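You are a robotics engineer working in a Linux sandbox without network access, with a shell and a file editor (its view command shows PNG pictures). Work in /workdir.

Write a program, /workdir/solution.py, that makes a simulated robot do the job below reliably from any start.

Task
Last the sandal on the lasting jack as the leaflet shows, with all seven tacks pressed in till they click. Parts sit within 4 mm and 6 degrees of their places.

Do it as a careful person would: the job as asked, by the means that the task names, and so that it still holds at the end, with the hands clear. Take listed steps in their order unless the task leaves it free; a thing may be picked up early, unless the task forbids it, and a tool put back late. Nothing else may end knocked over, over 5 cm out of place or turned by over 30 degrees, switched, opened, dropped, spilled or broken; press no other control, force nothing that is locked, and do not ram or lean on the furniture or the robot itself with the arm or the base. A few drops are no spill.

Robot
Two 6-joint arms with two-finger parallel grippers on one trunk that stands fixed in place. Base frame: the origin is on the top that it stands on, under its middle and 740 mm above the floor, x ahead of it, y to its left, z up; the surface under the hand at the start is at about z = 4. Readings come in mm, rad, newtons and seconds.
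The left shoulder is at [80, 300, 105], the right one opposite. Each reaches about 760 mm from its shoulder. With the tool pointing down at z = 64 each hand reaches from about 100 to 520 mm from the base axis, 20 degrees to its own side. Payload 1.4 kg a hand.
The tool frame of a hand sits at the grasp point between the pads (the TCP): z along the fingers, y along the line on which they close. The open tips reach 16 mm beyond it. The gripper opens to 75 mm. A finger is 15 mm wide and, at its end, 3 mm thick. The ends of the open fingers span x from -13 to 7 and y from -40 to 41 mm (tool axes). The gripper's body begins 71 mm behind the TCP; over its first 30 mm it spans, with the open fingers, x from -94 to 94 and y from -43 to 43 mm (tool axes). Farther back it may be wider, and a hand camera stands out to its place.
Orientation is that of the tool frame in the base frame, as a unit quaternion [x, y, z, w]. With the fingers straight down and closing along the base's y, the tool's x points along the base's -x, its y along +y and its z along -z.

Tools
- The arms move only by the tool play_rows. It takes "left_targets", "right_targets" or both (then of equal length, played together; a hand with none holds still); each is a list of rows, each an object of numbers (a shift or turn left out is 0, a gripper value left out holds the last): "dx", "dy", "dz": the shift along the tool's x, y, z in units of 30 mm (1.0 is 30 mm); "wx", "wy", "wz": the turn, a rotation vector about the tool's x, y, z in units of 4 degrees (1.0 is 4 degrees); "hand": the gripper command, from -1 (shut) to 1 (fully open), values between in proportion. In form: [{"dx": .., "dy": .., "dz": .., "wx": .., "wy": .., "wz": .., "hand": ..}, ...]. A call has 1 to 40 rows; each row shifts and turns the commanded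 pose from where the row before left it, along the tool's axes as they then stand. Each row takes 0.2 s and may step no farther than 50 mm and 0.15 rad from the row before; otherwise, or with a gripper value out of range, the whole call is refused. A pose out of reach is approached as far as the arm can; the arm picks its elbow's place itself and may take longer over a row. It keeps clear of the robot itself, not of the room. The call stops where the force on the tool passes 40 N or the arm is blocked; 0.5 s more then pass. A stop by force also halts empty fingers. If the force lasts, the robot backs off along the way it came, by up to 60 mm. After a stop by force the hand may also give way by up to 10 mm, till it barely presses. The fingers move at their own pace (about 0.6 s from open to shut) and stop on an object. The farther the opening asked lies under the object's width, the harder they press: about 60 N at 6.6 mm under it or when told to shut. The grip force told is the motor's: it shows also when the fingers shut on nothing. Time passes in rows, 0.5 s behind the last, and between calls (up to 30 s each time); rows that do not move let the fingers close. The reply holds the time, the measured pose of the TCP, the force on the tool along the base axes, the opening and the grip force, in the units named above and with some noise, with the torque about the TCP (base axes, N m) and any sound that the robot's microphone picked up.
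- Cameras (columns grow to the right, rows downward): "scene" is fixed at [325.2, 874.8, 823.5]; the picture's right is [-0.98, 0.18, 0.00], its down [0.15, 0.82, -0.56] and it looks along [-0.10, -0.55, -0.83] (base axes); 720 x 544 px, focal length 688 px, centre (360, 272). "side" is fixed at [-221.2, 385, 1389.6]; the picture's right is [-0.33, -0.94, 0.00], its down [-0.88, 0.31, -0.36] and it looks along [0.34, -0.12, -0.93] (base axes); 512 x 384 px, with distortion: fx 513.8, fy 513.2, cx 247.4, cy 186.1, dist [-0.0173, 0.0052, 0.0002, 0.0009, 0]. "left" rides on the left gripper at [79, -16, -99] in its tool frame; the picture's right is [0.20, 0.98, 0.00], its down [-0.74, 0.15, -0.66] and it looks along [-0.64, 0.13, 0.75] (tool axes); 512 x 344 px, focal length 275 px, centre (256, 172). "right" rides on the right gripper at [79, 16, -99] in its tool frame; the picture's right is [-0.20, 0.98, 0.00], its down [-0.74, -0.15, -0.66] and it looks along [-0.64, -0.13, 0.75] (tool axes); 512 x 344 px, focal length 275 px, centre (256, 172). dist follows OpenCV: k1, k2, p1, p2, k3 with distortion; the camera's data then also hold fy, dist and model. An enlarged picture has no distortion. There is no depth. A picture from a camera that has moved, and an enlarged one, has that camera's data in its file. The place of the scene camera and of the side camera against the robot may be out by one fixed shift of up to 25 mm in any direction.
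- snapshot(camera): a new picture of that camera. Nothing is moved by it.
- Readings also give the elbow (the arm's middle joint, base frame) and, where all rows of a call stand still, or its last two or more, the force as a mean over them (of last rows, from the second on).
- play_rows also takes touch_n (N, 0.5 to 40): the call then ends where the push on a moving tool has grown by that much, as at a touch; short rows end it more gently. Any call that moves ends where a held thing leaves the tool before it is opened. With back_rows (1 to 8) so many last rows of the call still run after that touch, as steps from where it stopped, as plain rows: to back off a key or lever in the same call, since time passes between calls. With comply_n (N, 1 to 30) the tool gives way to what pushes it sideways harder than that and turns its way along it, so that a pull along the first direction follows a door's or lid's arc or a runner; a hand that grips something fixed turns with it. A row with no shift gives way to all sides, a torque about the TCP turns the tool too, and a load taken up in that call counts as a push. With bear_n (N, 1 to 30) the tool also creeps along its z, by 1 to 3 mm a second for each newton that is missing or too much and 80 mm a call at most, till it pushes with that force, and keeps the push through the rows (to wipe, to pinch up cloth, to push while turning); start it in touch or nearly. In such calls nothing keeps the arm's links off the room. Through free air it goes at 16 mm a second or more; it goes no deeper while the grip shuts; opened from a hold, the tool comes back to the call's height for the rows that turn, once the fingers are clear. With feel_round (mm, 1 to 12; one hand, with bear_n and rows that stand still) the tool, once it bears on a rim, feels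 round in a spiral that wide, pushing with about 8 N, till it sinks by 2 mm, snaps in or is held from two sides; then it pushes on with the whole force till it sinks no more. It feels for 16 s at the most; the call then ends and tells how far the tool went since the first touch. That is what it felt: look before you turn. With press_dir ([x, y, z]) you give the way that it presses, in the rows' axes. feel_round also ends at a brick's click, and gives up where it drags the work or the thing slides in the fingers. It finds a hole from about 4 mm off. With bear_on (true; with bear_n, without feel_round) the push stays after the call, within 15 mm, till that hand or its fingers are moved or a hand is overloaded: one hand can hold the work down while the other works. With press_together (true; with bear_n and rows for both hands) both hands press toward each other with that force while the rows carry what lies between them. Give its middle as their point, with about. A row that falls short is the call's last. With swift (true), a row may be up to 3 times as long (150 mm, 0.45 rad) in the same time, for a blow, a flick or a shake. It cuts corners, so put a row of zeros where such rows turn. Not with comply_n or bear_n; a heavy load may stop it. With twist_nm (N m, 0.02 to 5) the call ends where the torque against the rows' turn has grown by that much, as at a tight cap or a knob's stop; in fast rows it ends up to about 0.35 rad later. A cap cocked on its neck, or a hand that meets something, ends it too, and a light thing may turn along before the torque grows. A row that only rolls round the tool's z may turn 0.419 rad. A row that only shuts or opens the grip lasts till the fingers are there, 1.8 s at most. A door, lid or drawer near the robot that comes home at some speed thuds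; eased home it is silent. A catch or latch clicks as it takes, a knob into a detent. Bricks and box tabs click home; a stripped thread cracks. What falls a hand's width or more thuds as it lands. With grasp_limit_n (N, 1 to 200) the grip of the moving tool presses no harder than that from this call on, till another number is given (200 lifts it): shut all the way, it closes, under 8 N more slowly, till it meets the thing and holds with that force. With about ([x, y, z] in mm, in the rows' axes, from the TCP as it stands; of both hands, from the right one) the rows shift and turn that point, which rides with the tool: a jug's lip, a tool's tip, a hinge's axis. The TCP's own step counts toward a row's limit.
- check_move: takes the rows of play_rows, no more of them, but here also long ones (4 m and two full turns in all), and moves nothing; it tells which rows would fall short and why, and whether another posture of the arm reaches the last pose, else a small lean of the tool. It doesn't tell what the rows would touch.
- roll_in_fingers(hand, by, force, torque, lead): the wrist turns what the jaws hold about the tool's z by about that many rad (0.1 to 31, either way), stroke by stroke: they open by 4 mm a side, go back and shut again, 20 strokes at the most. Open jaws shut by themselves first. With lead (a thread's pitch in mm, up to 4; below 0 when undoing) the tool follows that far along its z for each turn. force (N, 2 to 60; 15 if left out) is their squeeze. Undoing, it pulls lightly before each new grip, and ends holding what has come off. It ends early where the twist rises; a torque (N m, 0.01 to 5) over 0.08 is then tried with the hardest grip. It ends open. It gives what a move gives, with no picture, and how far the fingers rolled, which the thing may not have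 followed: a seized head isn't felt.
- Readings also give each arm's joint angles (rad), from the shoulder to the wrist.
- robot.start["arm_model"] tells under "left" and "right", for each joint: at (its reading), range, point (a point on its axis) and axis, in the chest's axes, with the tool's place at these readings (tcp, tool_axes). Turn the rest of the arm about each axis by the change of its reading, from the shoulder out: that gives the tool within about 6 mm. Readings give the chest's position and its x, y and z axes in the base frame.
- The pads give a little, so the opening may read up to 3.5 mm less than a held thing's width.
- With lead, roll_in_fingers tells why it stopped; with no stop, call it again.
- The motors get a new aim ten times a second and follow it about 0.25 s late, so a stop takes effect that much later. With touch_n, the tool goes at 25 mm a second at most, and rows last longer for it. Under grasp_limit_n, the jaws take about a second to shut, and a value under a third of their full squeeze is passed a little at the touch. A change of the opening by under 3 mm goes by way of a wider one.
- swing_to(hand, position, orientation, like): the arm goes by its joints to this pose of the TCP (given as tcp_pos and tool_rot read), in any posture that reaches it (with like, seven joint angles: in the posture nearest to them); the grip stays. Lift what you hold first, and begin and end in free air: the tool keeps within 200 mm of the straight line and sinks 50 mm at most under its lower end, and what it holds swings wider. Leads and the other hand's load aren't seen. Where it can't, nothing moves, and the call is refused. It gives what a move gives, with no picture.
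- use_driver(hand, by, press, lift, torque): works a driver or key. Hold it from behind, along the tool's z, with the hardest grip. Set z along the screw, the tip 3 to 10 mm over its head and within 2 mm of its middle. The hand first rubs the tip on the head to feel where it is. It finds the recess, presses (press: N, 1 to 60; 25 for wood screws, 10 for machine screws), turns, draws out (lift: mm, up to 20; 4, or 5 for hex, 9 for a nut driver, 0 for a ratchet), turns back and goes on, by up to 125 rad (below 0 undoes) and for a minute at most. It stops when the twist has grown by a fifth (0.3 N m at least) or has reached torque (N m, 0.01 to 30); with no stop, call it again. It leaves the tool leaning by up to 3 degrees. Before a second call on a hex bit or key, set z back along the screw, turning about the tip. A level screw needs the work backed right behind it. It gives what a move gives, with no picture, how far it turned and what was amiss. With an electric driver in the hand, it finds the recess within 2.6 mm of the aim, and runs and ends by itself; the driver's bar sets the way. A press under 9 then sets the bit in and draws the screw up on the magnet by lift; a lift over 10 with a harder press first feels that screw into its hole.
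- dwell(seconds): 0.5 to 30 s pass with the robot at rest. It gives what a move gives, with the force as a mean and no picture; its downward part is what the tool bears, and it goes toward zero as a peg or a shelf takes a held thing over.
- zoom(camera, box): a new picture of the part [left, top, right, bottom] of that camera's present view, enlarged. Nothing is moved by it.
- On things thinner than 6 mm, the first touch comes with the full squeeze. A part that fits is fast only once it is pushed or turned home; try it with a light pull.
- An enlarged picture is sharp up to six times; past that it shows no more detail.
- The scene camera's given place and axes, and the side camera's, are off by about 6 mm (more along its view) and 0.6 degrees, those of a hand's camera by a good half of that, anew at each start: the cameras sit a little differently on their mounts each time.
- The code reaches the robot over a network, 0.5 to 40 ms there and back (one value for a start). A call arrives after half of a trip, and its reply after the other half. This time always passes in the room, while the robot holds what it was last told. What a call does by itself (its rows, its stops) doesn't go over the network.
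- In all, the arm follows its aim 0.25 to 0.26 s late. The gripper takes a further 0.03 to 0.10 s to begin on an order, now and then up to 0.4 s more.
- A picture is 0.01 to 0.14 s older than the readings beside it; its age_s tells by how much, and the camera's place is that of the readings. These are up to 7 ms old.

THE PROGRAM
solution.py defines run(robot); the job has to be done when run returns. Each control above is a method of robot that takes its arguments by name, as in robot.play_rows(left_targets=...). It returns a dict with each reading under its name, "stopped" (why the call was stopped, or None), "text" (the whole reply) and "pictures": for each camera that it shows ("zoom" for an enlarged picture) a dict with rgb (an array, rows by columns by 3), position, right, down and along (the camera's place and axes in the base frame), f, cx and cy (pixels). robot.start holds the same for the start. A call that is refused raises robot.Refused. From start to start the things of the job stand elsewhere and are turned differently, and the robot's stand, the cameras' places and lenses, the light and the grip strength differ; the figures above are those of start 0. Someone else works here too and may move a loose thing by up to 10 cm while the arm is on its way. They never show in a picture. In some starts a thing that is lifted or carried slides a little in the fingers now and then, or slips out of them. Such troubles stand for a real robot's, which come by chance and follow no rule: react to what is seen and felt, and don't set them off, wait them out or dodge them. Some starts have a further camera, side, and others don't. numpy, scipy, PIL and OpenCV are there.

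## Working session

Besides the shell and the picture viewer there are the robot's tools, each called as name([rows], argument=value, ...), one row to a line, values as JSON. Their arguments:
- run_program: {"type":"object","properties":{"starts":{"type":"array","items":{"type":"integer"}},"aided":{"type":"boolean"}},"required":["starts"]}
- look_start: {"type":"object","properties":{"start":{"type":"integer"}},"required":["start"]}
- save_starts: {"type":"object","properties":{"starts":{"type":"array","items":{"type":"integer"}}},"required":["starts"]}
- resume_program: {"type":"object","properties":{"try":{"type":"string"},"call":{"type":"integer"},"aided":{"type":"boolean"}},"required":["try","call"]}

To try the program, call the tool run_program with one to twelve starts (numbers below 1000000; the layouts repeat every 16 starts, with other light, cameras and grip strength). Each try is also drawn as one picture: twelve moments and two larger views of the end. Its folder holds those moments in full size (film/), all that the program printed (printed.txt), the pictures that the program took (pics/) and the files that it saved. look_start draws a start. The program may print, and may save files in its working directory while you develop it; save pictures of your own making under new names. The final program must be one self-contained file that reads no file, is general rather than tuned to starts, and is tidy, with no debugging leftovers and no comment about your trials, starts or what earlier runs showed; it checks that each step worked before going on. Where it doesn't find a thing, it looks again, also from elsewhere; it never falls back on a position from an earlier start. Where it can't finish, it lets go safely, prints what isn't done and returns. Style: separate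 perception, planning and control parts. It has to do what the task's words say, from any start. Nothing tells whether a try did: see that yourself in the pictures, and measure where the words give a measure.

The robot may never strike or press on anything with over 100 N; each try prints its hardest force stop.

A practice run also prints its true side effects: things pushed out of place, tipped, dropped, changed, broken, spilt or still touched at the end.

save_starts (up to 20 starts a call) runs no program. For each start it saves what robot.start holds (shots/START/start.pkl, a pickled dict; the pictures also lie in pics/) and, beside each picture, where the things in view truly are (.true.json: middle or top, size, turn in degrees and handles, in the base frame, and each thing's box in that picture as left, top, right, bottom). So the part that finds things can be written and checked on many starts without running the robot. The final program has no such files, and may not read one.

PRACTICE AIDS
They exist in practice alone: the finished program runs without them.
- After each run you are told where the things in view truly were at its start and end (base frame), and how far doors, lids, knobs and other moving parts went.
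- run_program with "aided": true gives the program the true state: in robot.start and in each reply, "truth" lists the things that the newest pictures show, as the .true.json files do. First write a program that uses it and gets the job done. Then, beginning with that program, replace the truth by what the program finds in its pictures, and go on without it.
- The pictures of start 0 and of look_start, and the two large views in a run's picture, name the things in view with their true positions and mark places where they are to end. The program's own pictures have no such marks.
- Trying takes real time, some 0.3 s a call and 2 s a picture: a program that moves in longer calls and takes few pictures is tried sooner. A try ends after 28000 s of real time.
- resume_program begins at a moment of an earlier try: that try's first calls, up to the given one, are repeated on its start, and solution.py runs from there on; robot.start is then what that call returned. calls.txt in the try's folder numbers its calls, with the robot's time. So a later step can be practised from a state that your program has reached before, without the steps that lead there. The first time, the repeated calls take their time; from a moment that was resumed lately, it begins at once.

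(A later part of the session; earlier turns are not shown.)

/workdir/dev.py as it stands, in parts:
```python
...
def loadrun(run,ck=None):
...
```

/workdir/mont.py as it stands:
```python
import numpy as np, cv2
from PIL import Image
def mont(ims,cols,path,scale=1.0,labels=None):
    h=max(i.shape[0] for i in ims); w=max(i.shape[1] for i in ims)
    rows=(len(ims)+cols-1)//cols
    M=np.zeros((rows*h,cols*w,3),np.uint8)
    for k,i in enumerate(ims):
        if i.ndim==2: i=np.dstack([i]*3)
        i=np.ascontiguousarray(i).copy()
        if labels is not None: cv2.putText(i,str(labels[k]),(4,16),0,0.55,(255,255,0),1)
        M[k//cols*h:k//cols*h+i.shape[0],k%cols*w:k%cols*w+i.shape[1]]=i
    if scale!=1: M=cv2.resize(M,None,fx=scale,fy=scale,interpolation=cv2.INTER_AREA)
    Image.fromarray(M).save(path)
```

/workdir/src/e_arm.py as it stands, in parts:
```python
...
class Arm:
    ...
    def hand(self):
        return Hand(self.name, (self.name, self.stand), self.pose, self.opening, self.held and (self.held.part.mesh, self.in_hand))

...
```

```bash
cd /workdir && cat src/f_look.py
```

```text
# ======================================================================
# Control: moving the arms about, and looking for things
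# ======================================================================

SURVEY = {"left": [(0.22, -0.25, 1.81, 1.37, 1.15, 0.24), (0.47, -0.21, 1.64, 1.14, 0.95, 1.48), (0.49, 0.06, 1.76, 0.82, 1.03, 1.55),
                   (0.69, 0.43, 1.12, 1.17, 0.94, 1.37), (0.82, 0.06, 1.45, 1.41, 1.42, 1.76), (0.91, 0.01, 1.64, 1.12, 2.12, -1.0),
                   (0.89, -0.52, 2.07, 1.07, 2.08, -1.6), (1.01, 0.09, 1.66, 1.33, 2.24, -1.75)],
          "right": [(0.55, 0.39, 1.16, 1.36, 1.0, 0.4), (0.56, -0.44, 1.81, 1.34, 1.18, 0.81), (0.27, -0.41, 2.15, 0.96, 0.96, 1.76),
                    (0.18, 0.01, 1.53, 1.36, 0.84, 1.66), (0.79, 0.53, 1.02, 1.45, 0.97, 1.18), (1.02, -0.07, 1.84, 1.42, 2.29, -0.94),
                    (0.97, 0.3, 1.35, 0.98, 2.23, -1.72), (1.03, -0.41, 1.74, 1.31, 2.1, -1.69)]}


class Lookout:
    """Moves the arms through free air and keeps the scene up to date."""

    def __init__(self, robot):
        self.robot = robot
        self.arms = [Arm(robot, "left"), Arm(robot, "right")]
        self.arms[0].partner, self.arms[1].partner = self.arms[::-1]
        self.scene = Scene(self.arms)
        self.views = []     # the pictures of the bench taken since anything on it was last moved
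        self.sought = 0     # the scene's upheavals at the time of the last search

    def make_way(self, arm):
        if not arm.partner.parked and not arm.partner.held:
            self.park(arm.partner)

    def go(self, arm, q, opening=None):
        if q is not PARK:
            self.make_way(arm)
        if arm.margin(q) < 0:
            raise Trouble(f"the {arm.name} arm cannot reach that far")
        other, load = arm.partner, apply(arm.in_hand, arm.held.part.sketch) if arm.held else None
        free = posture_room(arm, q[None], arm.opening, Obstacles(arm_clouds(other, other.q, other.opening)))[0] > -3
        if route := free and plan_route(arm, q, max(arm.opening, opening or 0), self.scene.around(arm), load):
            return arm.travel(route, opening)
        for tight in (1, 2) if free else ():
            if route := plan_route(arm, q, arm.opening, self.scene.around(arm, close=True), load, tight):
                say("  TIGHT ROUTE", tight, len(route))  #D
                arm.travel(route, slowly=True)
                return None if opening is None else arm.grip(opening)
        arm.barred += [q] * (q is not PARK)
        raise Trouble(f"the {arm.name} arm finds no free route")

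    def reach(self, arm, tool, opening=None):
        self.go(arm, arm.kin.inverse(tool), opening)

    def park(self, arm):
        self.go(arm, PARK)
        arm.parked = True

    def survey(self):
        """Calibrates the arms on the bench, finds the jack, and levels the base frame by it."""
        for arm in self.arms:
            arm.travel([arm.q - [0, 0.27, 0, 0, 0, 0]])
        for turn in (0, 0.25, -0.25):
            for arm in self.arms:
                for q in SURVEY[arm.name]:
                    self.go(arm, np.array(q) + [turn, 0, 0, 0, 0, 0])
                    self.views.append(arm.look())
                arm.learn_camera([view for view in self.views if view.calibration is arm.calibration])
            support = calibrate(self.views)
            jack = find_jack(self.views)
            say("calibration", support, "jack", jack.merit, jack.pose[:3, 3])  #D
            if np.median(support) > 40 and jack.merit > 0.5:
                break
        else:
            raise Trouble("the lasting jack is not to be seen")
        self.scene.jack = pose(jack.pose[:3, 3] * [1, 1, 0], rot(Z * math.atan2(jack.pose[1, 0], jack.pose[0, 0])))
        for arm in self.arms:
            arm.level(self.scene.jack @ inv(jack.pose))
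        for view in self.views:
            view.update()

    def peek(self, middle, radius, earlier=(), zoom=False):
        """A picture of a place from a free hand, from another side than the earlier ones."""
        plan = plan_view(self.scene, [arm for arm in self.arms if not arm.held], middle, radius, earlier)
        if plan is None:
            return []
        if not plan[0].partner.parked:
            self.park(plan[0].partner)
        self.go(*plan, OPEN)
        self.views.append(plan[0].look(middle[None] if zoom else None, 1.5 * radius + 12))
        return self.views[-1:]

    def cover(self, hunting=False, visited=None, most=8):
        """Takes pictures of the parts of the bench that the present ones show least."""
        visited = [] if visited is None else visited
        for _ in range(most):
            place, lack = blind_spot(self.views, self.scene.jack, self.scene.footprints(), visited, hunting)
            say("  blind spot", place.round(), round(lack, 2))  #D
            if lack < 0.3 and not hunting:
                break
            self.peek(place, 70, best_views(self.views, place, 30, 2))
            visited.append(place)

    def view_closely(self, middle, radius):
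        """Enlarged pictures of a place from two sides."""
        views = self.peek(middle, radius, zoom=True)
        views += self.peek(middle, radius, views, zoom=True)
        if not views:
            raise Trouble("no hand is free to look")
        return views

    def examine(self, part, middle, expected=(), without=()):
        """The best fit of a part near a place."""
        views = self.view_closely(middle, part.radius)
        blockers = self.scene.hiding([t for t in self.scene.lying(without) if t.part is not TACK], part)
        fit = Search(part, middle, views, [(LEAFLET, self.scene.jack)], blockers).best(expected)
        say("  examined", part.name, middle.round(), part.middle(fit.pose).round(), round(fit.support, 2), round(fit.merit, 2))  #D
        return fit

    def view_sandal(self):
        return self.view_closely(apply(self.scene.thing(LAST).pose, LAST.centre * [1, 1, 0]), 75)

    def take_stock(self, part, rejected, everywhere=False, on_sole=False):
        """Adds to the scene what the present pictures show of a kind of part; doubtful ones get a closer look."""
        doubt = 0.15 * (everywhere and part in GREY_PARTS)
        for fit in self.scene.find(part, self.views, self.scene.missing(part), rejected, everywhere, on_sole):
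            middle = part.middle(fit.pose)
            if 0.42 < fit.merit < SURE + doubt:
                fit = self.examine(part, middle, [fit.pose])
            if convincing(part, fit, doubt) and not self.scene.has(part, fit.pose):
                self.scene.things.append(Thing(part, fit.pose))
            else:
                rejected.append(middle)

    def find_missing(self, needed, rounds=6):
        """Looks for all that is not in the scene, till at least the needed kind of part is at hand."""
        rejected, visited, self.sought = collections.defaultdict(list), [], self.scene.upheavals
        self.cover(most=12)
        for attempt in range(rounds):
            for part in (LAST, INSOLE_PART, HEEL, BAND, VAMP, SHANK_PART, TACK):
                if self.scene.missing(part) > 0:
                    self.take_stock(part, rejected[part], everywhere=attempt % 3 == 2)
                if self.scene.missing(part) > 0 and attempt % 3 == 1 and any(t.placed for t in self.scene.things):
                    self.view_sandal()
                    self.take_stock(part, rejected[part], on_sole=True)
            at_hand = any(t.part is needed and not t.placed for t in self.scene.things)
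            if at_hand and (attempt >= 2 or self.scene.complete):
                return
            self.cover(True, visited, 2)
        raise Trouble(f"no {needed.name} is to be seen")
```

```bash
cd /workdir && ./seg 055_start100 232 380 "blind spot" | cut -c1-200 | head -120
```

```text
 232| inspected 0.88 1.13 | 0.90 0.80 w0.90 [-0.4 -0.6 0.9] [0.5 -0.6 -0.2]
 232| verdict (1.16, 0.39) (1.61, 1.05)
 232| CHECKPOINT after step 341 MB
 232| STEP shank None 0
 233| PICK shank right width 16 open 40 cost 0.12+0.12 [0.15 0.39 -0.91]
 235| refit shank 0.92 1 [-2.1 1.7 1] [0.8 2.6 1] [-0.3 -0.5 0.4]
 237| refit shank 0.88 2 [0.7 -0.8 0.2] [-0.5 -0.9 0.2] [-0.4 -0.1 -0.1]
 238| settle [-0.2 0.3 0.4 -0.1 -0 0]
 239| touch 4 2.5 [-1.3 0.2 1.4]
 240| shut shank 15.2 20.8 for 16 [0.3 0.4 0.5] [0.1 -0.5 0.2]
 242| in hand shank 0.81 0.85 [0.2 -0.1 -0.4] [-0.1 -0.1 0.2]
 242| CHECKPOINT shank held 341 MB
 243| TEXT ['heard: thud', 'stopped in row 8 (right hand): the held thing left the tool; the commanded pose is now the measured one']
 243| TROUBLE the right arm was stopped: stopped in row 8 (right hand): the held thing left the tool; the commanded pose is now the measured one
 243| CHECKPOINT after step 341 MB
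 243| LOST shank
 247| audit 0.89 [1 -1.3 0.1] [1.7 -0.8 -0.4] [0.6 -2.5 0.8] [1.5 -0.1 -0.2]
 247| inspected 0.59 0.55 | 0.93 1.58 w0.90 [2 0.6 4.9] [0.1 0.9 -0.7]
 247| audit insole 0.84 (2.22, 1.56)
 247| STEP shank None 1
 265| found shank [426 17 2] [420 -3 2] 0.74 0.69
 265| found shank [414 -19 2] [420 -3 2] 0.74 0.67
 265| found shank [14 -212 2] [21 -223 33] 0.39 0.3
 265| found shank [20 -239 32] [17 -229 0] 0.45 0.29
 269| examined shank [420 -3 2] [421 -3 2] 0.88 0.89
 269| THING last [262 74 103] tilt 2 placed
 269| THING insole [261 75 136] tilt 2 placed
 269| THING heel piece [130 155 14] tilt 3 
 269| THING toe band [156 -49 13] tilt 12 
 269| THING vamp strap [361 210 13] tilt 90 
 269| THING tack [500 364 6] tilt 91 
 269| THING tack [164 57 4] tilt 90 
 269| THING tack [116 19 5] tilt 90 
 269| THING tack [489 305 6] tilt 91 
 269| THING tack [476 99 5] tilt 90 
 269| THING tack [174 -112 5] tilt 90 
 269| THING tack [197 414 10] tilt 90 
 269| THING shank [421 -3 2] tilt 15 
 269| CHECKPOINT after step 363 MB
 269| STEP shank None 1
 269| PICK shank right width 16 open 28 cost 0.90+1.12 [-0.07 0.48 -0.88]
 271| refit shank 0.87 0.67 [0.9 1.4 1.1] [-1.7 0.1 1.2] [-2 -0.6 0]
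 273| refit shank 0.88 1.69 [0.3 -0.7 -0.1] [0.6 0.5 0] [0.8 0.4 -0.1]
 274| settle [0.3 0.7 0.6 -0 -0.1 -0.2]
 275| settle [-2.8 -3 -3.8 -0.3 0.4 0]
 276| settle [1.4 0.6 0.2 -0 -0.1 0.1]
 277| settle [-1.9 -1.3 -0.7 -0.3 0.3 -0.1]
 279| touch 4 1.2 [-0.6 -1.3 0.3]
 280| shut shank 0 40.6 for 16 [-0.4 1.2 -0.3] [-0 -0.5 -0.2]
 287| examined shank [421 -2 3] [423 -6 -1] 0.35 0.19
 287| TROUBLE the shank is not held as it should be
 287| CHECKPOINT after step 363 MB
 291| audit 0.74 [1.3 1.9 3.9] [-2.4 1.4 -0.4] [0.1 -1.3 2.6] [-1 0.5 0]
 291| inspected 0.68 1.46 | 0.79 1.69 w0.76 [-0.1 -0.5 -0.7] [0.3 0 0.1]
 291| audit insole 0.78 (0.42, 1.58)
 291| STEP shank None 2
 312| found shank [313 138 32] [316 141 40] 0.35 0.35
 312| found shank [310 165 22] [319 132 43] 0.47 0.38
 312| found shank [474 -25 2] [471 -44 31] 0.93 0.53
 312| found shank [126 -83 2] [135 -80 -12] 0.47 0.35
 316| examined shank [471 -44 31] [509 -51 56] 0.32 0.03
 321| found shank [313 138 32] [316 141 40] 0.35 0.35
 321| found shank [310 165 22] [317 146 28] 0.5 0.43
 321| found shank [476 -214 12] [473 -223 -0] 0.45 0.23
 321| found shank [64 181 32] [88 182 39] 0.35 0.26
 321| found shank [126 -83 2] [141 -65 10] 0.5 0.23
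 326| examined shank [317 146 28] [281 180 24] 0.4 0.22
 330| found shank [281 85 148] [257 102 1] 1 0.35
 330| found shank [287 58 158] [279 76 159] 0.23 -0.06
 330| found shank [266 121 138] [293 98 115] 0.33 0.06
 335| found shank [15 34 22] [16 19 28] 0.36 0.4
 335| found shank [15 -29 22] [23 -37 47] 0.45 0.51
 335| found shank [-27 49 32] [5 47 27] 0.34 0.4
 335| found shank [-12 -38 2] [-29 -39 1] 0.44 0.45
 335| found shank [27 -5 32] [22 8 32] 0.41 0.51
 335| found shank [92 328 32] [81 324 25] 0.67 0.61
 335| found shank [71 385 2] [74 368 3] 0.51 0.49
 340| examined shank [81 324 25] [68 331 28] 0.3 0.34
 345| found shank [64 181 32] [88 182 39] 0.35 0.26
 345| found shank [16 265 2] [15 262 3] 0.47 0.37
 345| found shank [473 -220 27] [473 -237 62] 0.35 0.21
 345| found shank [126 -83 2] [144 -62 12] 0.52 0.26
 345| found shank [-13 358 32] [11 363 73] 0.31 0.26
 345| found shank [544 284 32] [595 273 98] 0.23 0.27
 345| found shank [91 181 32] [83 183 35] 0.39 0.28
 345| found shank [571 290 2] [610 273 56] 0.24 0.27
 347| TIGHT ROUTE 1 2
 352| found shank [64 181 32] [90 181 40] 0.38 0.3
 352| found shank [10 277 32] [15 284 7] 0.38 0.29
 352| found shank [473 -220 27] [473 -237 62] 0.35 0.21
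 352| found shank [544 284 32] [595 273 98] 0.23 0.27
 352| found shank [91 181 32] [83 183 35] 0.39 0.28
 352| found shank [571 290 2] [610 273 56] 0.24 0.27
 352| found shank [129 -83 2] [146 -64 4] 0.5 0.23
 352| found shank [14 358 2] [15 362 -11] 0.38 0.37
 352| found shank [147 -56 17] [156 -57 1] 0.57 0.33
 357| found shank [245 115 143] [256 101 1] 0.88 0.15
 357| found shank [281 85 148] [280 81 158] 0.22 0.02
 357| found shank [290 58 158] [294 70 -6] 0.41 -0.01
 357| found shank [209 106 143] [222 120 -0] 0.74 0.27
 363| found shank [15 34 22] [16 19 27] 0.36 0.45
 363| found shank [18 -29 27] [14 -16 27] 0.37 0.44
 363| found shank [-9 -35 2] [17 -35 27] 0.38 0.44
 363| found shank [22 292 22] [24 287 0] 0.3 0.4
 363| found shank [-27 49 32] [14 42 31] 0.35 0.41
 363| found shank [74 382 12] [73 369 2] 0.35 0.4
 363| found shank [24 -2 27] [22 7 31] 0.39 0.49
 363| found shank [44 -251 32] [49 -266 -0] 0.35 0.3
 363| found shank [46 280 32] [47 280 3] 0.42 0.49
 363| found shank [44 376 17] [47 392 -1] 0.3 0.36
 363| found shank [77 319 7] [69 329 0] 0.32 0.38
 370| examined shank [47 280 3] [41 294 10] 0.27 0.36
 375| TROUBLE no shank is to be seen
 375| CHECKPOINT after step 381 MB
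 379| audit 0.8 [-0.2 -0.2 -2.4] [0.9 -0 -0.1] [0.1 -1.3 2.9] [-0.7 0.2 0]
 379| inspected 0.71 0.43 | 0.83 1.63 w0.75 [-0.1 0.6 3.1] [-0.5 -0 -0.3]
 379| audit insole 0.74 (0.31, 0.81)
 379| STEP shank None 2
 379| found shank [13 295 2] [13 304 6] 0.39 0.38
 379| found shank [538 284 27] [542 284 45] 0.51 0.43
```

```bash
cd /workdir && cat src/c3_search.py
```

```text
# ======================================================================
# Perception: finding things by their colour and their edges
# ======================================================================

HUES = {    # the logarithms of red and of blue over green, less those of the bench; then their spreads
    None: (0, 0, 0.06, 0.05), JACK_PART: (0.16, 0.21, 0.05, 0.05), LAST: (0.2, -0.33, 0.06, 0.11),
    INSOLE_PART: (0.4, -0.15, 0.08, 0.07), SHANK_PART: (0.24, 0.12, 0.05, 0.05), BAND: (0.35, 0.04, 0.05, 0.05),
    HEEL: (0.42, -0.52, 0.12, 0.18), TACK: (1.2, 0.02, 0.4, 0.14),
    VAMP: [(0.44, 0.09, 0.15, 0.06), (0.66, -0.05, 0.055, 0.07)]}       # where it mirrors the insole, it looks orange
GREY_PARTS = {SHANK_PART, VAMP, BAND}
SURE = 0.8      # the merit of a fit that needs no further look


@functools.lru_cache(4)
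def hues(view):
    light = np.log(cv2.GaussianBlur(view.rgb.astype(np.float32), (0, 0), 0.6) + 4)
    return light[..., [0, 2]] - light[..., 1:2]


def bench_hue(views):
    """The commonest green in one camera's pictures."""
    samples = np.concatenate([hues(v)[::3, ::3][~hand_mask(v)[::3, ::3]] for v in views])
    counts, reds, blues = np.histogram2d(*samples.T, bins=60, range=((-0.7, -0.1), (-0.5, 0.1)))
    r, b = np.unravel_index(ndimage.gaussian_filter(counts, 2).argmax(), counts.shape)
    return np.median(samples[np.abs(samples - [reds[r], blues[b]]).max(1) < 0.06], 0)


@functools.lru_cache(90)
def likeness(view, part):
    """For each pixel, how like a part's colour it is (0 to 1); None stands for the bench."""
    shown = hues(view) - np.float32(view.calibration.bench_hue)
    off = np.min([(((shown - hue[:2]) / hue[2:]) ** 2).sum(2) for hue in np.float32(HUES[part]).reshape(-1, 4)], 0)
    return 1 / (1 + (off / 2.5) ** 2)


@functools.lru_cache(64)
def open_sight(view):
    """The pixels that look down past the hand."""
    pixels = np.stack(np.meshgrid(*map(np.arange, view.size)), -1)
    return (view.rays(pixels)[..., 2] < -0.25) & ~hand_mask(view, 2.0)


@functools.lru_cache(600)
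def packed_cover(view, mesh, packed_pose):
    cover = silhouette(view, mesh, np.reshape(packed_pose, (4, 4)))
    return np.packbits(cv2.dilate(cover.astype(np.uint8), np.ones((7, 7))), 1)


def sight_past(view, ignored):
    """The pixels in open sight that none of these posed shapes covers."""
    sight = open_sight(view)
    for mesh, T in ignored:
        sight = sight & (np.unpackbits(packed_cover(view, mesh, tuple(T.flat)), 1, sight.shape[1]) == 0)
    return sight


class Block:
    """A grid of points in space, along the axes of a frame."""

    def __init__(self, frame, low, high, cell):
        self.frame = frame @ pose(low) @ np.diag(np.r_[np.broadcast_to(cell, 3), 1])
        self.shape, self.cell = np.ceil((np.array(high) - low) / cell).astype(int) + 1, np.min(cell)

    def spread(self, view, image):
        """A picture's values at the points (z, y, x)."""
        lens = np.array([[view.f, 0, view.centre[0]], [0, view.f, view.centre[1]], [0, 0, 1]])
        P = lens @ (inv(view.pose) @ self.frame)[:3]
        return np.array([cv2.warpPerspective(image, np.c_[P[:, :2], P[:, 3] + z * P[:, 2]], self.shape[:2].tolist(),
                                             flags=cv2.INTER_LINEAR | cv2.WARP_INVERSE_MAP) for z in range(self.shape[2])])

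    def votes(self, views, part, ignored):
        """How far the pictures agree that each point has a part's colour (1), another's (-0.25) or the bench's (-1)."""
        total = 0
        for view in views:
            vote = 1.25 * likeness(view, part) - 0.25 - 0.75 * likeness(view, None)
            total = total + self.spread(view, cv2.merge([vote, np.ones_like(vote)]) * sight_past(view, ignored)[..., None])
        return total[..., 0] / (total[..., 1] + 0.5)

    def at(self, values, points):
        index = np.clip(apply(np.linalg.inv(self.frame), points) + 0.5, 0, self.shape - 1).astype(int)
        return values[index[..., 2], index[..., 1], index[..., 0]]

    def points(self):
        return apply(self.frame, np.moveaxis(np.indices(self.shape[::-1])[::-1], 0, -1))


def blobs(part, views, ignored, block, count):
    """The places where the pictures agree best on a spot of a part's colour and about its size."""
    size = {TACK: 3, SHANK_PART: 6, VAMP: 18, BAND: 10, HEEL: 12}.get(part, 22) / block.cell
    votes, points = np.maximum(block.votes(views, part, ignored), 0), block.points()
    score = np.array([cv2.GaussianBlur(v, (0, 0), size) - 0.8 * cv2.GaussianBlur(v, (0, 0), 3 * size) for v in votes])
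    places = []
    while len(places) < count and score.max() > 0.02:
        places.append(points[np.unravel_index(score.argmax(), score.shape)])
        score[:, np.linalg.norm(points[0, ..., :2] - places[-1][:2], axis=-1) < max(0.8 * part.radius, 16)] = 0
    return places


def best_views(views, middle, radius, count):
    """Those views that show most of a place, and largest."""
    def merit(view):
        pixels = view.project(middle + compass(8) * radius * 0.6)
        column, row = np.round(pixels[view.inside(pixels, 2)]).astype(int).T
        away = view.pose[:3, 3] - middle
        return open_sight(view)[row, column].sum() ** 2 * away[2] / (away @ away) * math.sqrt(view.f)

    return [view for view in sorted(views, key=merit, reverse=True)[:count] if merit(view) > 0]


def edge_field(view, pixels):
    """The edges of a picture, spread over about so many pixels; each as a number whose angle is twice its direction."""
    return spread_edges(view, 2 ** (round(2 * math.log2(max(pixels, 1.0))) / 2))


@functools.lru_cache(20)
def spread_edges(view, level):
    blur = max(level / 3, 0.7)
    image = tones(view, blur)
    gx, gy = (cv2.Sobel(image, cv2.CV_32F, *order, scale=max(blur, 1.0) ** 0.7 / 8) for order in ((1, 0), (0, 1)))
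    xx, xy, yy = ((a * b).sum(2) for a, b in ((gx, gx), (gx, gy), (gy, gy)))
    weight = ~hand_mask(view) / (xx + yy + 2.5 ** 2)
    field = cv2.GaussianBlur(cv2.merge([(xx - yy) * weight, 2 * xy * weight]), (0, 0), 0.6 * level)
    return np.pad(field, ((1, 1), (1, 1), (0, 0))).view(np.complex64)[..., 0]


def edge_scores(mesh, T, middle, shifts, view, tolerance):
    """How well a shape's outline lies on a picture's edges after each of these shifts."""
    scale = view.f / np.linalg.norm(middle - view.pose[:3, 3])
    outline = Outline(mesh, T, view, spacing=max(2.0, 1.2 * tolerance * scale), own_hand=True)
    field = edge_field(view, tolerance * scale)
    moved = (view.project(middle + shifts) - view.project(middle))[:, None] + outline.pixels
    column, row = np.moveaxis(np.clip(moved + 1.5, 0, view.size + 1).astype(int), -1, 0)
    normals = (outline.normals[:, 0] - 1j * outline.normals[:, 1]) ** 2
    return (field[row, column] @ normals).real / (outline.possible + 12)


class Search:
    """A search for a part's pose near one place."""

    def __init__(self, part, middle, views, ignored=(), blockers=()):
        self.part, self.middle, self.blockers = part, middle, blockers
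        self.views = best_views(views, middle, part.radius, 7)
        self.spread, self.step = max(0.45 * part.radius, 8.4), max(part.radius / 15, 1.2)
        reach = part.radius + self.spread
        self.block = Block(pose(), (middle - reach).clip([-1e4, -1e4, -2]), middle + reach, 0.8 * self.step)
        self.votes = self.block.votes(self.views, part, ignored) if self.views else None

    def colour(self, poses):
        return self.block.at(self.votes, carried(poses, self.part.tinted)).mean(-1)

    def resting(self):
        """Likely poses among those in which the part lies still on something level."""
        part, found = self.part, []
        steps = np.arange(-self.spread, self.spread + 0.1, self.step)
        for rest in part.rests:
            level = max(self.middle[2] - part.middle(rest)[2], 0)
            heights = [0] if part is JACK_PART else np.unique(np.r_[0, np.maximum(level + self.step * np.arange(-3, 4, 1.5), 0)])
            shifts = np.stack(np.meshgrid(steps, steps, heights), -1).reshape(-1, 3)
            count = 1 if part is TACK and abs(rest[2, 2]) > 0.9 else int(2.6 * part.radius / self.step)
            for yaw in np.arange(count // (2 if part is SHANK_PART else 1)) * 2 * math.pi / count:
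                T = pose(rotation=rot(Z * yaw)) @ rest
                T = shifted(T, (self.middle - apply(T, part.tinted.mean(0))) * [1, 1, 0])
                colours = self.colour(shifted(T, shifts)) + 0.03 * (shifts[:, 2] == 0)
                best = np.argsort(-colours)[:40]
                found.append((colours[best[0]], T, shifts[best], colours[best]))
        poses = []
        for _, T, shifts, colours in sorted(found, key=lambda item: -item[0])[:36]:
            edges = np.mean([edge_scores(part.mesh, T, part.middle(T), shifts, v, self.step) for v in self.views[:3]], 0)
            poses.append(((colours + 3 * edges).max(), shifted(T, shifts[(colours + 3 * edges).argmax()])))
        return [T for _, T in sorted(poses, key=lambda item: -item[0])]

    def tumbled(self):
        """Likely poses among all, for a part that leans on something."""
        part, rng, count = self.part, np.random.default_rng(0), 2500
        poses = shifted(np.eye(4), self.middle + rng.normal(0, self.spread / 2, (count, 3)))
        poses[:, :3, :3] = Rotation.random(count, random_state=rng).as_matrix()
        to_middle = pose(-part.centre)
        scores = self.colour(poses @ to_middle)
        for k, size in enumerate(np.geomspace(0.3, 0.03, 60)):
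            tried = shifted(poses, rng.normal(0, 0.6 * size * part.radius, (len(poses), 3)))
            tried[:, :3, :3] = Rotation.from_rotvec(rng.normal(0, size, (len(poses), 3))).as_matrix() @ poses[:, :3, :3]
            tried[:, 2, 3] -= np.minimum(carried(tried @ to_middle, part.corners)[..., 2].min(1), 0)
            new = self.colour(tried @ to_middle)
            poses[new > scores], scores = tried[new > scores], np.maximum(new, scores)
            order = np.argsort(-scores)[:max(int(len(poses) * 0.955), 150)]
            poses, scores = poses[order], scores[order]
        if part in (INSOLE_PART, SHANK_PART):
            poses[poses[:, 2, 2] < 0] @= pose(rotation=rot(X * math.pi))
        return list(poses @ to_middle)

    def fitted(self, T, sigma, rarity=0.0):
        fit = fit_shape(self.part.mesh, T, self.views[:5], 2 * self.step, sigma, self.blockers, samples=160)
        rarity += 0.07 * (self.part is TACK and T[2, 2] < -0.9)
        least = 0.15 if fit.support > 0.92 and self.part is not TACK else -1       # shiny parts may mirror the bench
        fit.merit = fit.support + 0.5 * np.clip(self.colour(fit.pose), least, 0.7) - 0.25 - 0.3 * max(1.6 - fit.seen, 0) - rarity
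        return fit

    def best(self, expected=()):
        """The best fit; its merit is near 1 where both the edges and the colour are right."""
        if not self.views:
            return Fit(np.eye(4))
        starts = list(expected) + distinct(self.part, self.resting(), 14 if self.part is TACK else 6)
        fits = [self.fitted(T, (10, 10, 3, 0.02, 0.02, 0.3)) for T in starts]
        if max(fit.merit for fit in fits) < 0.9 and self.part not in (TACK, JACK_PART):
            starts = [max(fits, key=lambda fit: fit.merit).pose] + distinct(self.part, self.tumbled(), 8)
            fits += [self.fitted(T, (10, 10, 10, 0.3, 0.3, 0.3), 0.04) for T in starts]
        return max(fits, key=lambda fit: fit.merit)


def convincing(part, fit, doubt=0.0):
    """Whether a search has found the part. The curved outlines of the straps and the heel piece are seldom matched by chance."""
    return fit.merit > doubt + (0.58 if part in SLIDING and fit.support > 0.71 else 0.68)


def distinct(part, poses, count):
    chosen = []
    for T in poses:
        if len(chosen) < count and all(gap(T, other @ turn)[1] > 0.3 for other in chosen for turn in part.turns):
            chosen.append(T)
    return chosen


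def shade(part, T, view, rival=None):
    """How far one picture shows a part's colour (1) rather than the bench's or a rival's (-1) where the part should be."""
    points = apply(T, part.tinted)
    pixels = view.project(points)
    column, row = np.round(pixels[view.inside(pixels)]).astype(int).T
    clear = ~hand_mask(view)[row, column]
    return (likeness(view, part) - likeness(view, rival))[row, column][clear].sum() / (clear.sum() + 3)


def spun_like(T, other):
    """A round part's pose, turned about its own axis till it is nearest to the other pose."""
    x = T[:3, :3].T @ other[:3, 0]
    return T @ pose(rotation=rot(Z * math.atan2(x[1], x[0])))


def squeezed(in_hand, planned):
    """Where shutting fingers leave a part: as planned, but for where it was in the plane of the pads."""
    change = in_hand @ inv(planned)
    return twist(np.r_[change[:3, 3] * [1, 0, 1], rotvec(change) * [0, 1, 0]]) @ planned


def find_jack(views):
    """The jack's fit, refined on all of the furniture around it."""
    block = Block(pose(), [60, -520, 8], [560, 520, 8], 4.0)
    places = blobs(JACK_PART, views, (), block, 3)
    best = max((Search(JACK_PART, place + 35 * Z, views).best() for place in places), key=lambda fit: fit.merit, default=Fit(pose()))
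    loose = (20, 20, 20, 0.1, 0.1, 0.1)
    best.pose = fit_shape(BENCH, fit_shape(JACK, best.pose, views, 3, loose).pose, views, 3, loose, samples=600).pose
    return best


def work_block(jack, top, cell):
    return Block(jack, np.r_[WORK_AREA[0], 2], np.r_[WORK_AREA[1], top], cell)


def find_parts(part, views, jack, known, count, ignored, rejected, on_sole=False):
    """Fits for so many parts of one kind on the bench or the sole, apart from the known (part, pose) pairs; the best first."""
    same = [other.middle(T) for other, T in known if other is part]
    blockers = [(JACK, jack)] + [(other.mesh, T) for other, T in known if other is LAST]
    alike = [(other.mesh, T) for other, T in known if other is part or {other, part} <= GREY_PARTS]
    block = work_block(jack, {LAST: 80, INSOLE_PART: 26}.get(part, 32), (3, 3, 13) if part is LAST else (3, 3, 5))
    block = Block(jack @ LAST_ON_JACK, (-15, -55, 3), (240, 55, 23), (3, 3, 5)) if on_sole else block
    expected = [jack @ LAST_ON_STAND] if part is LAST else []
    fits = []
    for place in blobs(part, views, ignored + alike, block, count + 3 + len(rejected)):
        if sum(fit.merit > SURE for fit in fits) < count:
            near = [T for T in expected if np.linalg.norm(part.middle(T) - place) < 0.7 * part.radius]
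            fit = Search(part, place, views, ignored + alike, blockers).best(near)
            say("  found", part.name, place.round(), part.middle(fit.pose).round(), round(fit.support, 2), round(fit.merit, 2))  #D
            fit.merit -= 0.25 * sum(np.linalg.norm(part.middle(fit.pose) - middle) < part.radius for middle in rejected)
            if all(np.linalg.norm(part.middle(fit.pose) - middle) > 9 for middle in same):
                fits.append(fit)
                same += [part.middle(fit.pose)] if fit.merit > SURE else []
    return sorted(fits, key=lambda fit: -fit.merit)[:count]


def blind_spot(views, jack, explained, visited, hunting):
    """The place that the pictures show least, and how badly (0 to 1). In a hunt, only bare bench counts as shown."""
    block = Block(jack, [-333, -235, 2], [378, 270, 2], 6.0)
    points, shown = block.points()[0], 0
    for view in views:
        sharp = np.minimum(view.f / np.linalg.norm(points - view.pose[:3, 3], axis=-1) / 0.6, 1) ** 2
        shown = shown + sharp * block.spread(view, open_sight(view) * (likeness(view, None) if hunting else np.float32(1)))[0]
    lack = np.maximum(1 - shown / (1.2 if hunting else 2.5), 0) * (cKDTree(explained[:, :2]).query(points[..., :2])[0] > 5)
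    lack = cv2.GaussianBlur(lack, (0, 0), 3 if hunting else 7, borderType=cv2.BORDER_CONSTANT) + 0.02
    for place in visited:
        lack *= 1 - 0.8 * np.exp(-((points - place)[..., :2] ** 2).sum(-1) / 90 ** 2)
    return points[np.unravel_index(lack.argmax(), lack.shape)], lack.max()
```

```bash
cd /workdir && ls runs/055_start100/pics | sed -n 1,400p | tr '\n' ' ' | cut -c1-3000; cat ov
```

```text
000_left.json 000_left.png 000_right.json 000_right.png 000_scene.json 000_scene.png 000_side.json 000_side.png 006_left.json 006_left.png 008_left.json 008_left.png 011_left.json 011_left.png 013_left.json 013_left.png 015_left.json 015_left.png 018_left.json 018_left.png 020_left.json 020_left.png 022_left.json 022_left.png 026_right.json 026_right.png 029_right.json 029_right.png 031_right.json 031_right.png 034_right.json 034_right.png 036_right.json 036_right.png 039_right.json 039_right.png 041_right.json 041_right.png 043_right.json 043_right.png 047_left.json 047_left.png 050_left.json 050_left.png 053_left.json 053_left.png 056_zoom.json 056_zoom.png 058_zoom.json 058_zoom.png 067_zoom.json 067_zoom.png 075_zoom.json 075_zoom.png 078_zoom.json 078_zoom.png 080_zoom.json 080_zoom.png 087_zoom.json 087_zoom.png 098_zoom.json 098_zoom.png 101_zoom.json 101_zoom.png 103_zoom.json 103_zoom.png 108_zoom.json 108_zoom.png 117_zoom.json 117_zoom.png 121_zoom.json 121_zoom.png 123_zoom.json 123_zoom.png 130_zoom.json 130_zoom.png 137_zoom.json 137_zoom.png 141_zoom.json 141_zoom.png 143_zoom.json 143_zoom.png 147_zoom.json 147_zoom.png 156_zoom.json 156_zoom.png 158_zoom.json 158_zoom.png 160_zoom.json 160_zoom.png 169_zoom.json 169_zoom.png 173_zoom.json 173_zoom.png 175_zoom.json 175_zoom.png 176_zoom.json 176_zoom.png 178_zoom.json 178_zoom.png 179_zoom.json 179_zoom.png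 181_zoom.json 181_zoom.png 182_zoom.json 182_zoom.png 190_zoom.json 190_zoom.png 191_zoom.json 191_zoom.png 194_zoom.json 194_zoom.png 196_zoom.json 196_zoom.png 199_zoom.json 199_zoom.png 202_zoom.json 202_zoom.png 204_zoom.json 204_zoom.png 206_zoom.json 206_zoom.png 210_zoom.json 210_zoom.png 212_zoom.json 212_zoom.png 217_zoom.json 217_zoom.png 220_zoom.json 220_zoom.png 225_zoom.json 225_zoom.png 226_zoom.json 226_zoom.png 232_zoom.json 232_zoom.png 233_zoom.json 233_zoom.png 238_zoom.json 238_zoom.png 239_zoom.json 239_zoom.png 244_zoom.json 244_zoom.png 248_zoom.json 248_zoom.png 249_zoom.json 249_zoom.png 251_zoom.json 251_zoom.png 252_zoom.json 252_zoom.png 254_zoom.json 254_zoom.png 255_zoom.json 255_zoom.png 260_zoom.json 260_zoom.png 261_zoom.json 261_zoom.png 264_zoom.json 264_zoom.png 266_zoom.json 266_zoom.png 271_zoom.json 271_zoom.png 275_zoom.json 275_zoom.png 277_zoom.json 277_zoom.png 279_right.json 279_right.png 281_right.json 281_right.png 284_left.json 284_left.png 286_left.json 286_left.png 288_left.json 288_left.png 292_right.json 292_right.png 294_right.json 294_right.png 296_right.json 296_right.png 298_zoom.json 298_zoom.png 300_zoom.json 300_zoom.png 302_zoom.json 302_zoom.png 305_zoom.json 305_zoom.png 317_zoom.json 317_zoom.png 319_zoom.json 319_zoom.png 322_zoom.json 322_zoom.png 324_zoom.json 324_zoom.png 326_right.json 326_right.png 329_left.json 329_left.png 332_right.json 332_right.png 336_left.json 336_left.png 339_right.json 339_right.png 342_left.json 342_left.png 344_left.json 344_left.png 347_left.json 347_left.png 349_zoom.json 349_zoo
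#!/usr/bin/env python
import sys,glob,cv2,numpy as np
d=sorted(glob.glob('/workdir/runs/%s*'%(sys.argv[1] if sys.argv[1]!='-' else '[0-9]')))[-1]
if '_start' not in sys.argv[1] or True:
    ex=[x for x in glob.glob('/workdir/runs/'+sys.argv[1])]; d=ex[0] if ex else d
fs=[f for p in sys.argv[2:] for f in sorted(glob.glob(d+'/o/'+(p.zfill(4) if p.isdigit() else p)+'*'))][-9:]
print([f.split('/')[-1][:-4] for f in fs])
ims=[cv2.putText(cv2.imread(f),f.split('/')[-1][:-4],(3,14),0,0.5,(0,255,255),1) for f in fs]
cols=min(len(ims),3 if len(ims)!=4 else 2); h,w=ims[0].shape[:2]; o=np.zeros((-(-len(ims)//cols)*h,cols*w,3),np.uint8)
for k,i in enumerate(ims): o[k//cols*h:k//cols*h+h,k%cols*w:k%cols*w+w]=i
if cols==3 and len(ims)>3: o=cv2.resize(o,None,fx=.85,fy=.85,interpolation=cv2.INTER_AREA)
cv2.imwrite('/tmp/a.png',o)
```

```bash
cd /workdir && cat > /tmp/t1.py <<'E'
from dev import *
job,V=loadrun('055_start100','0375')
vs=[v for v in V if 270<=v.call<=332]
print([(v.call,v.hand.name) for v in vs])
sel=[v for v in vs if v.call in (271,273,284,287,289,291,328,330)] 
if len(sel)<6: sel=vs[:6]+vs[-3:]
ims=[cv2.putText((255*(v.rgb/255.)**0.8).astype(np.uint8).copy(),str(v.call),(3,14),0,0.5,(0,255,255),1) for v in sel[:9]]
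h,w=ims[0].shape[:2]; o=np.zeros((3*h,3*w,3),np.uint8)
for k,i in enumerate(ims): o[k//3*h:k//3*h+h,k%3*w:k%3*w+w]=cv2.resize(i,(w,h))
cv2.imwrite('/tmp/a.png',o[...,::-1])
E
python - < /tmp/t1.py
```

```text
[(271, 'right'), (273, 'right'), (285, 'right'), (287, 'right'), (289, 'right'), (291, 'right'), (293, 'right'), (296, 'left'), (299, 'right'), (302, 'left'), (305, 'right'), (308, 'left'), (310, 'left'), (312, 'left'), (314, 'left'), (316, 'left'), (319, 'right'), (321, 'right'), (323, 'right'), (326, 'left'), (328, 'left'), (330, 'left'), (332, 'left')]
```

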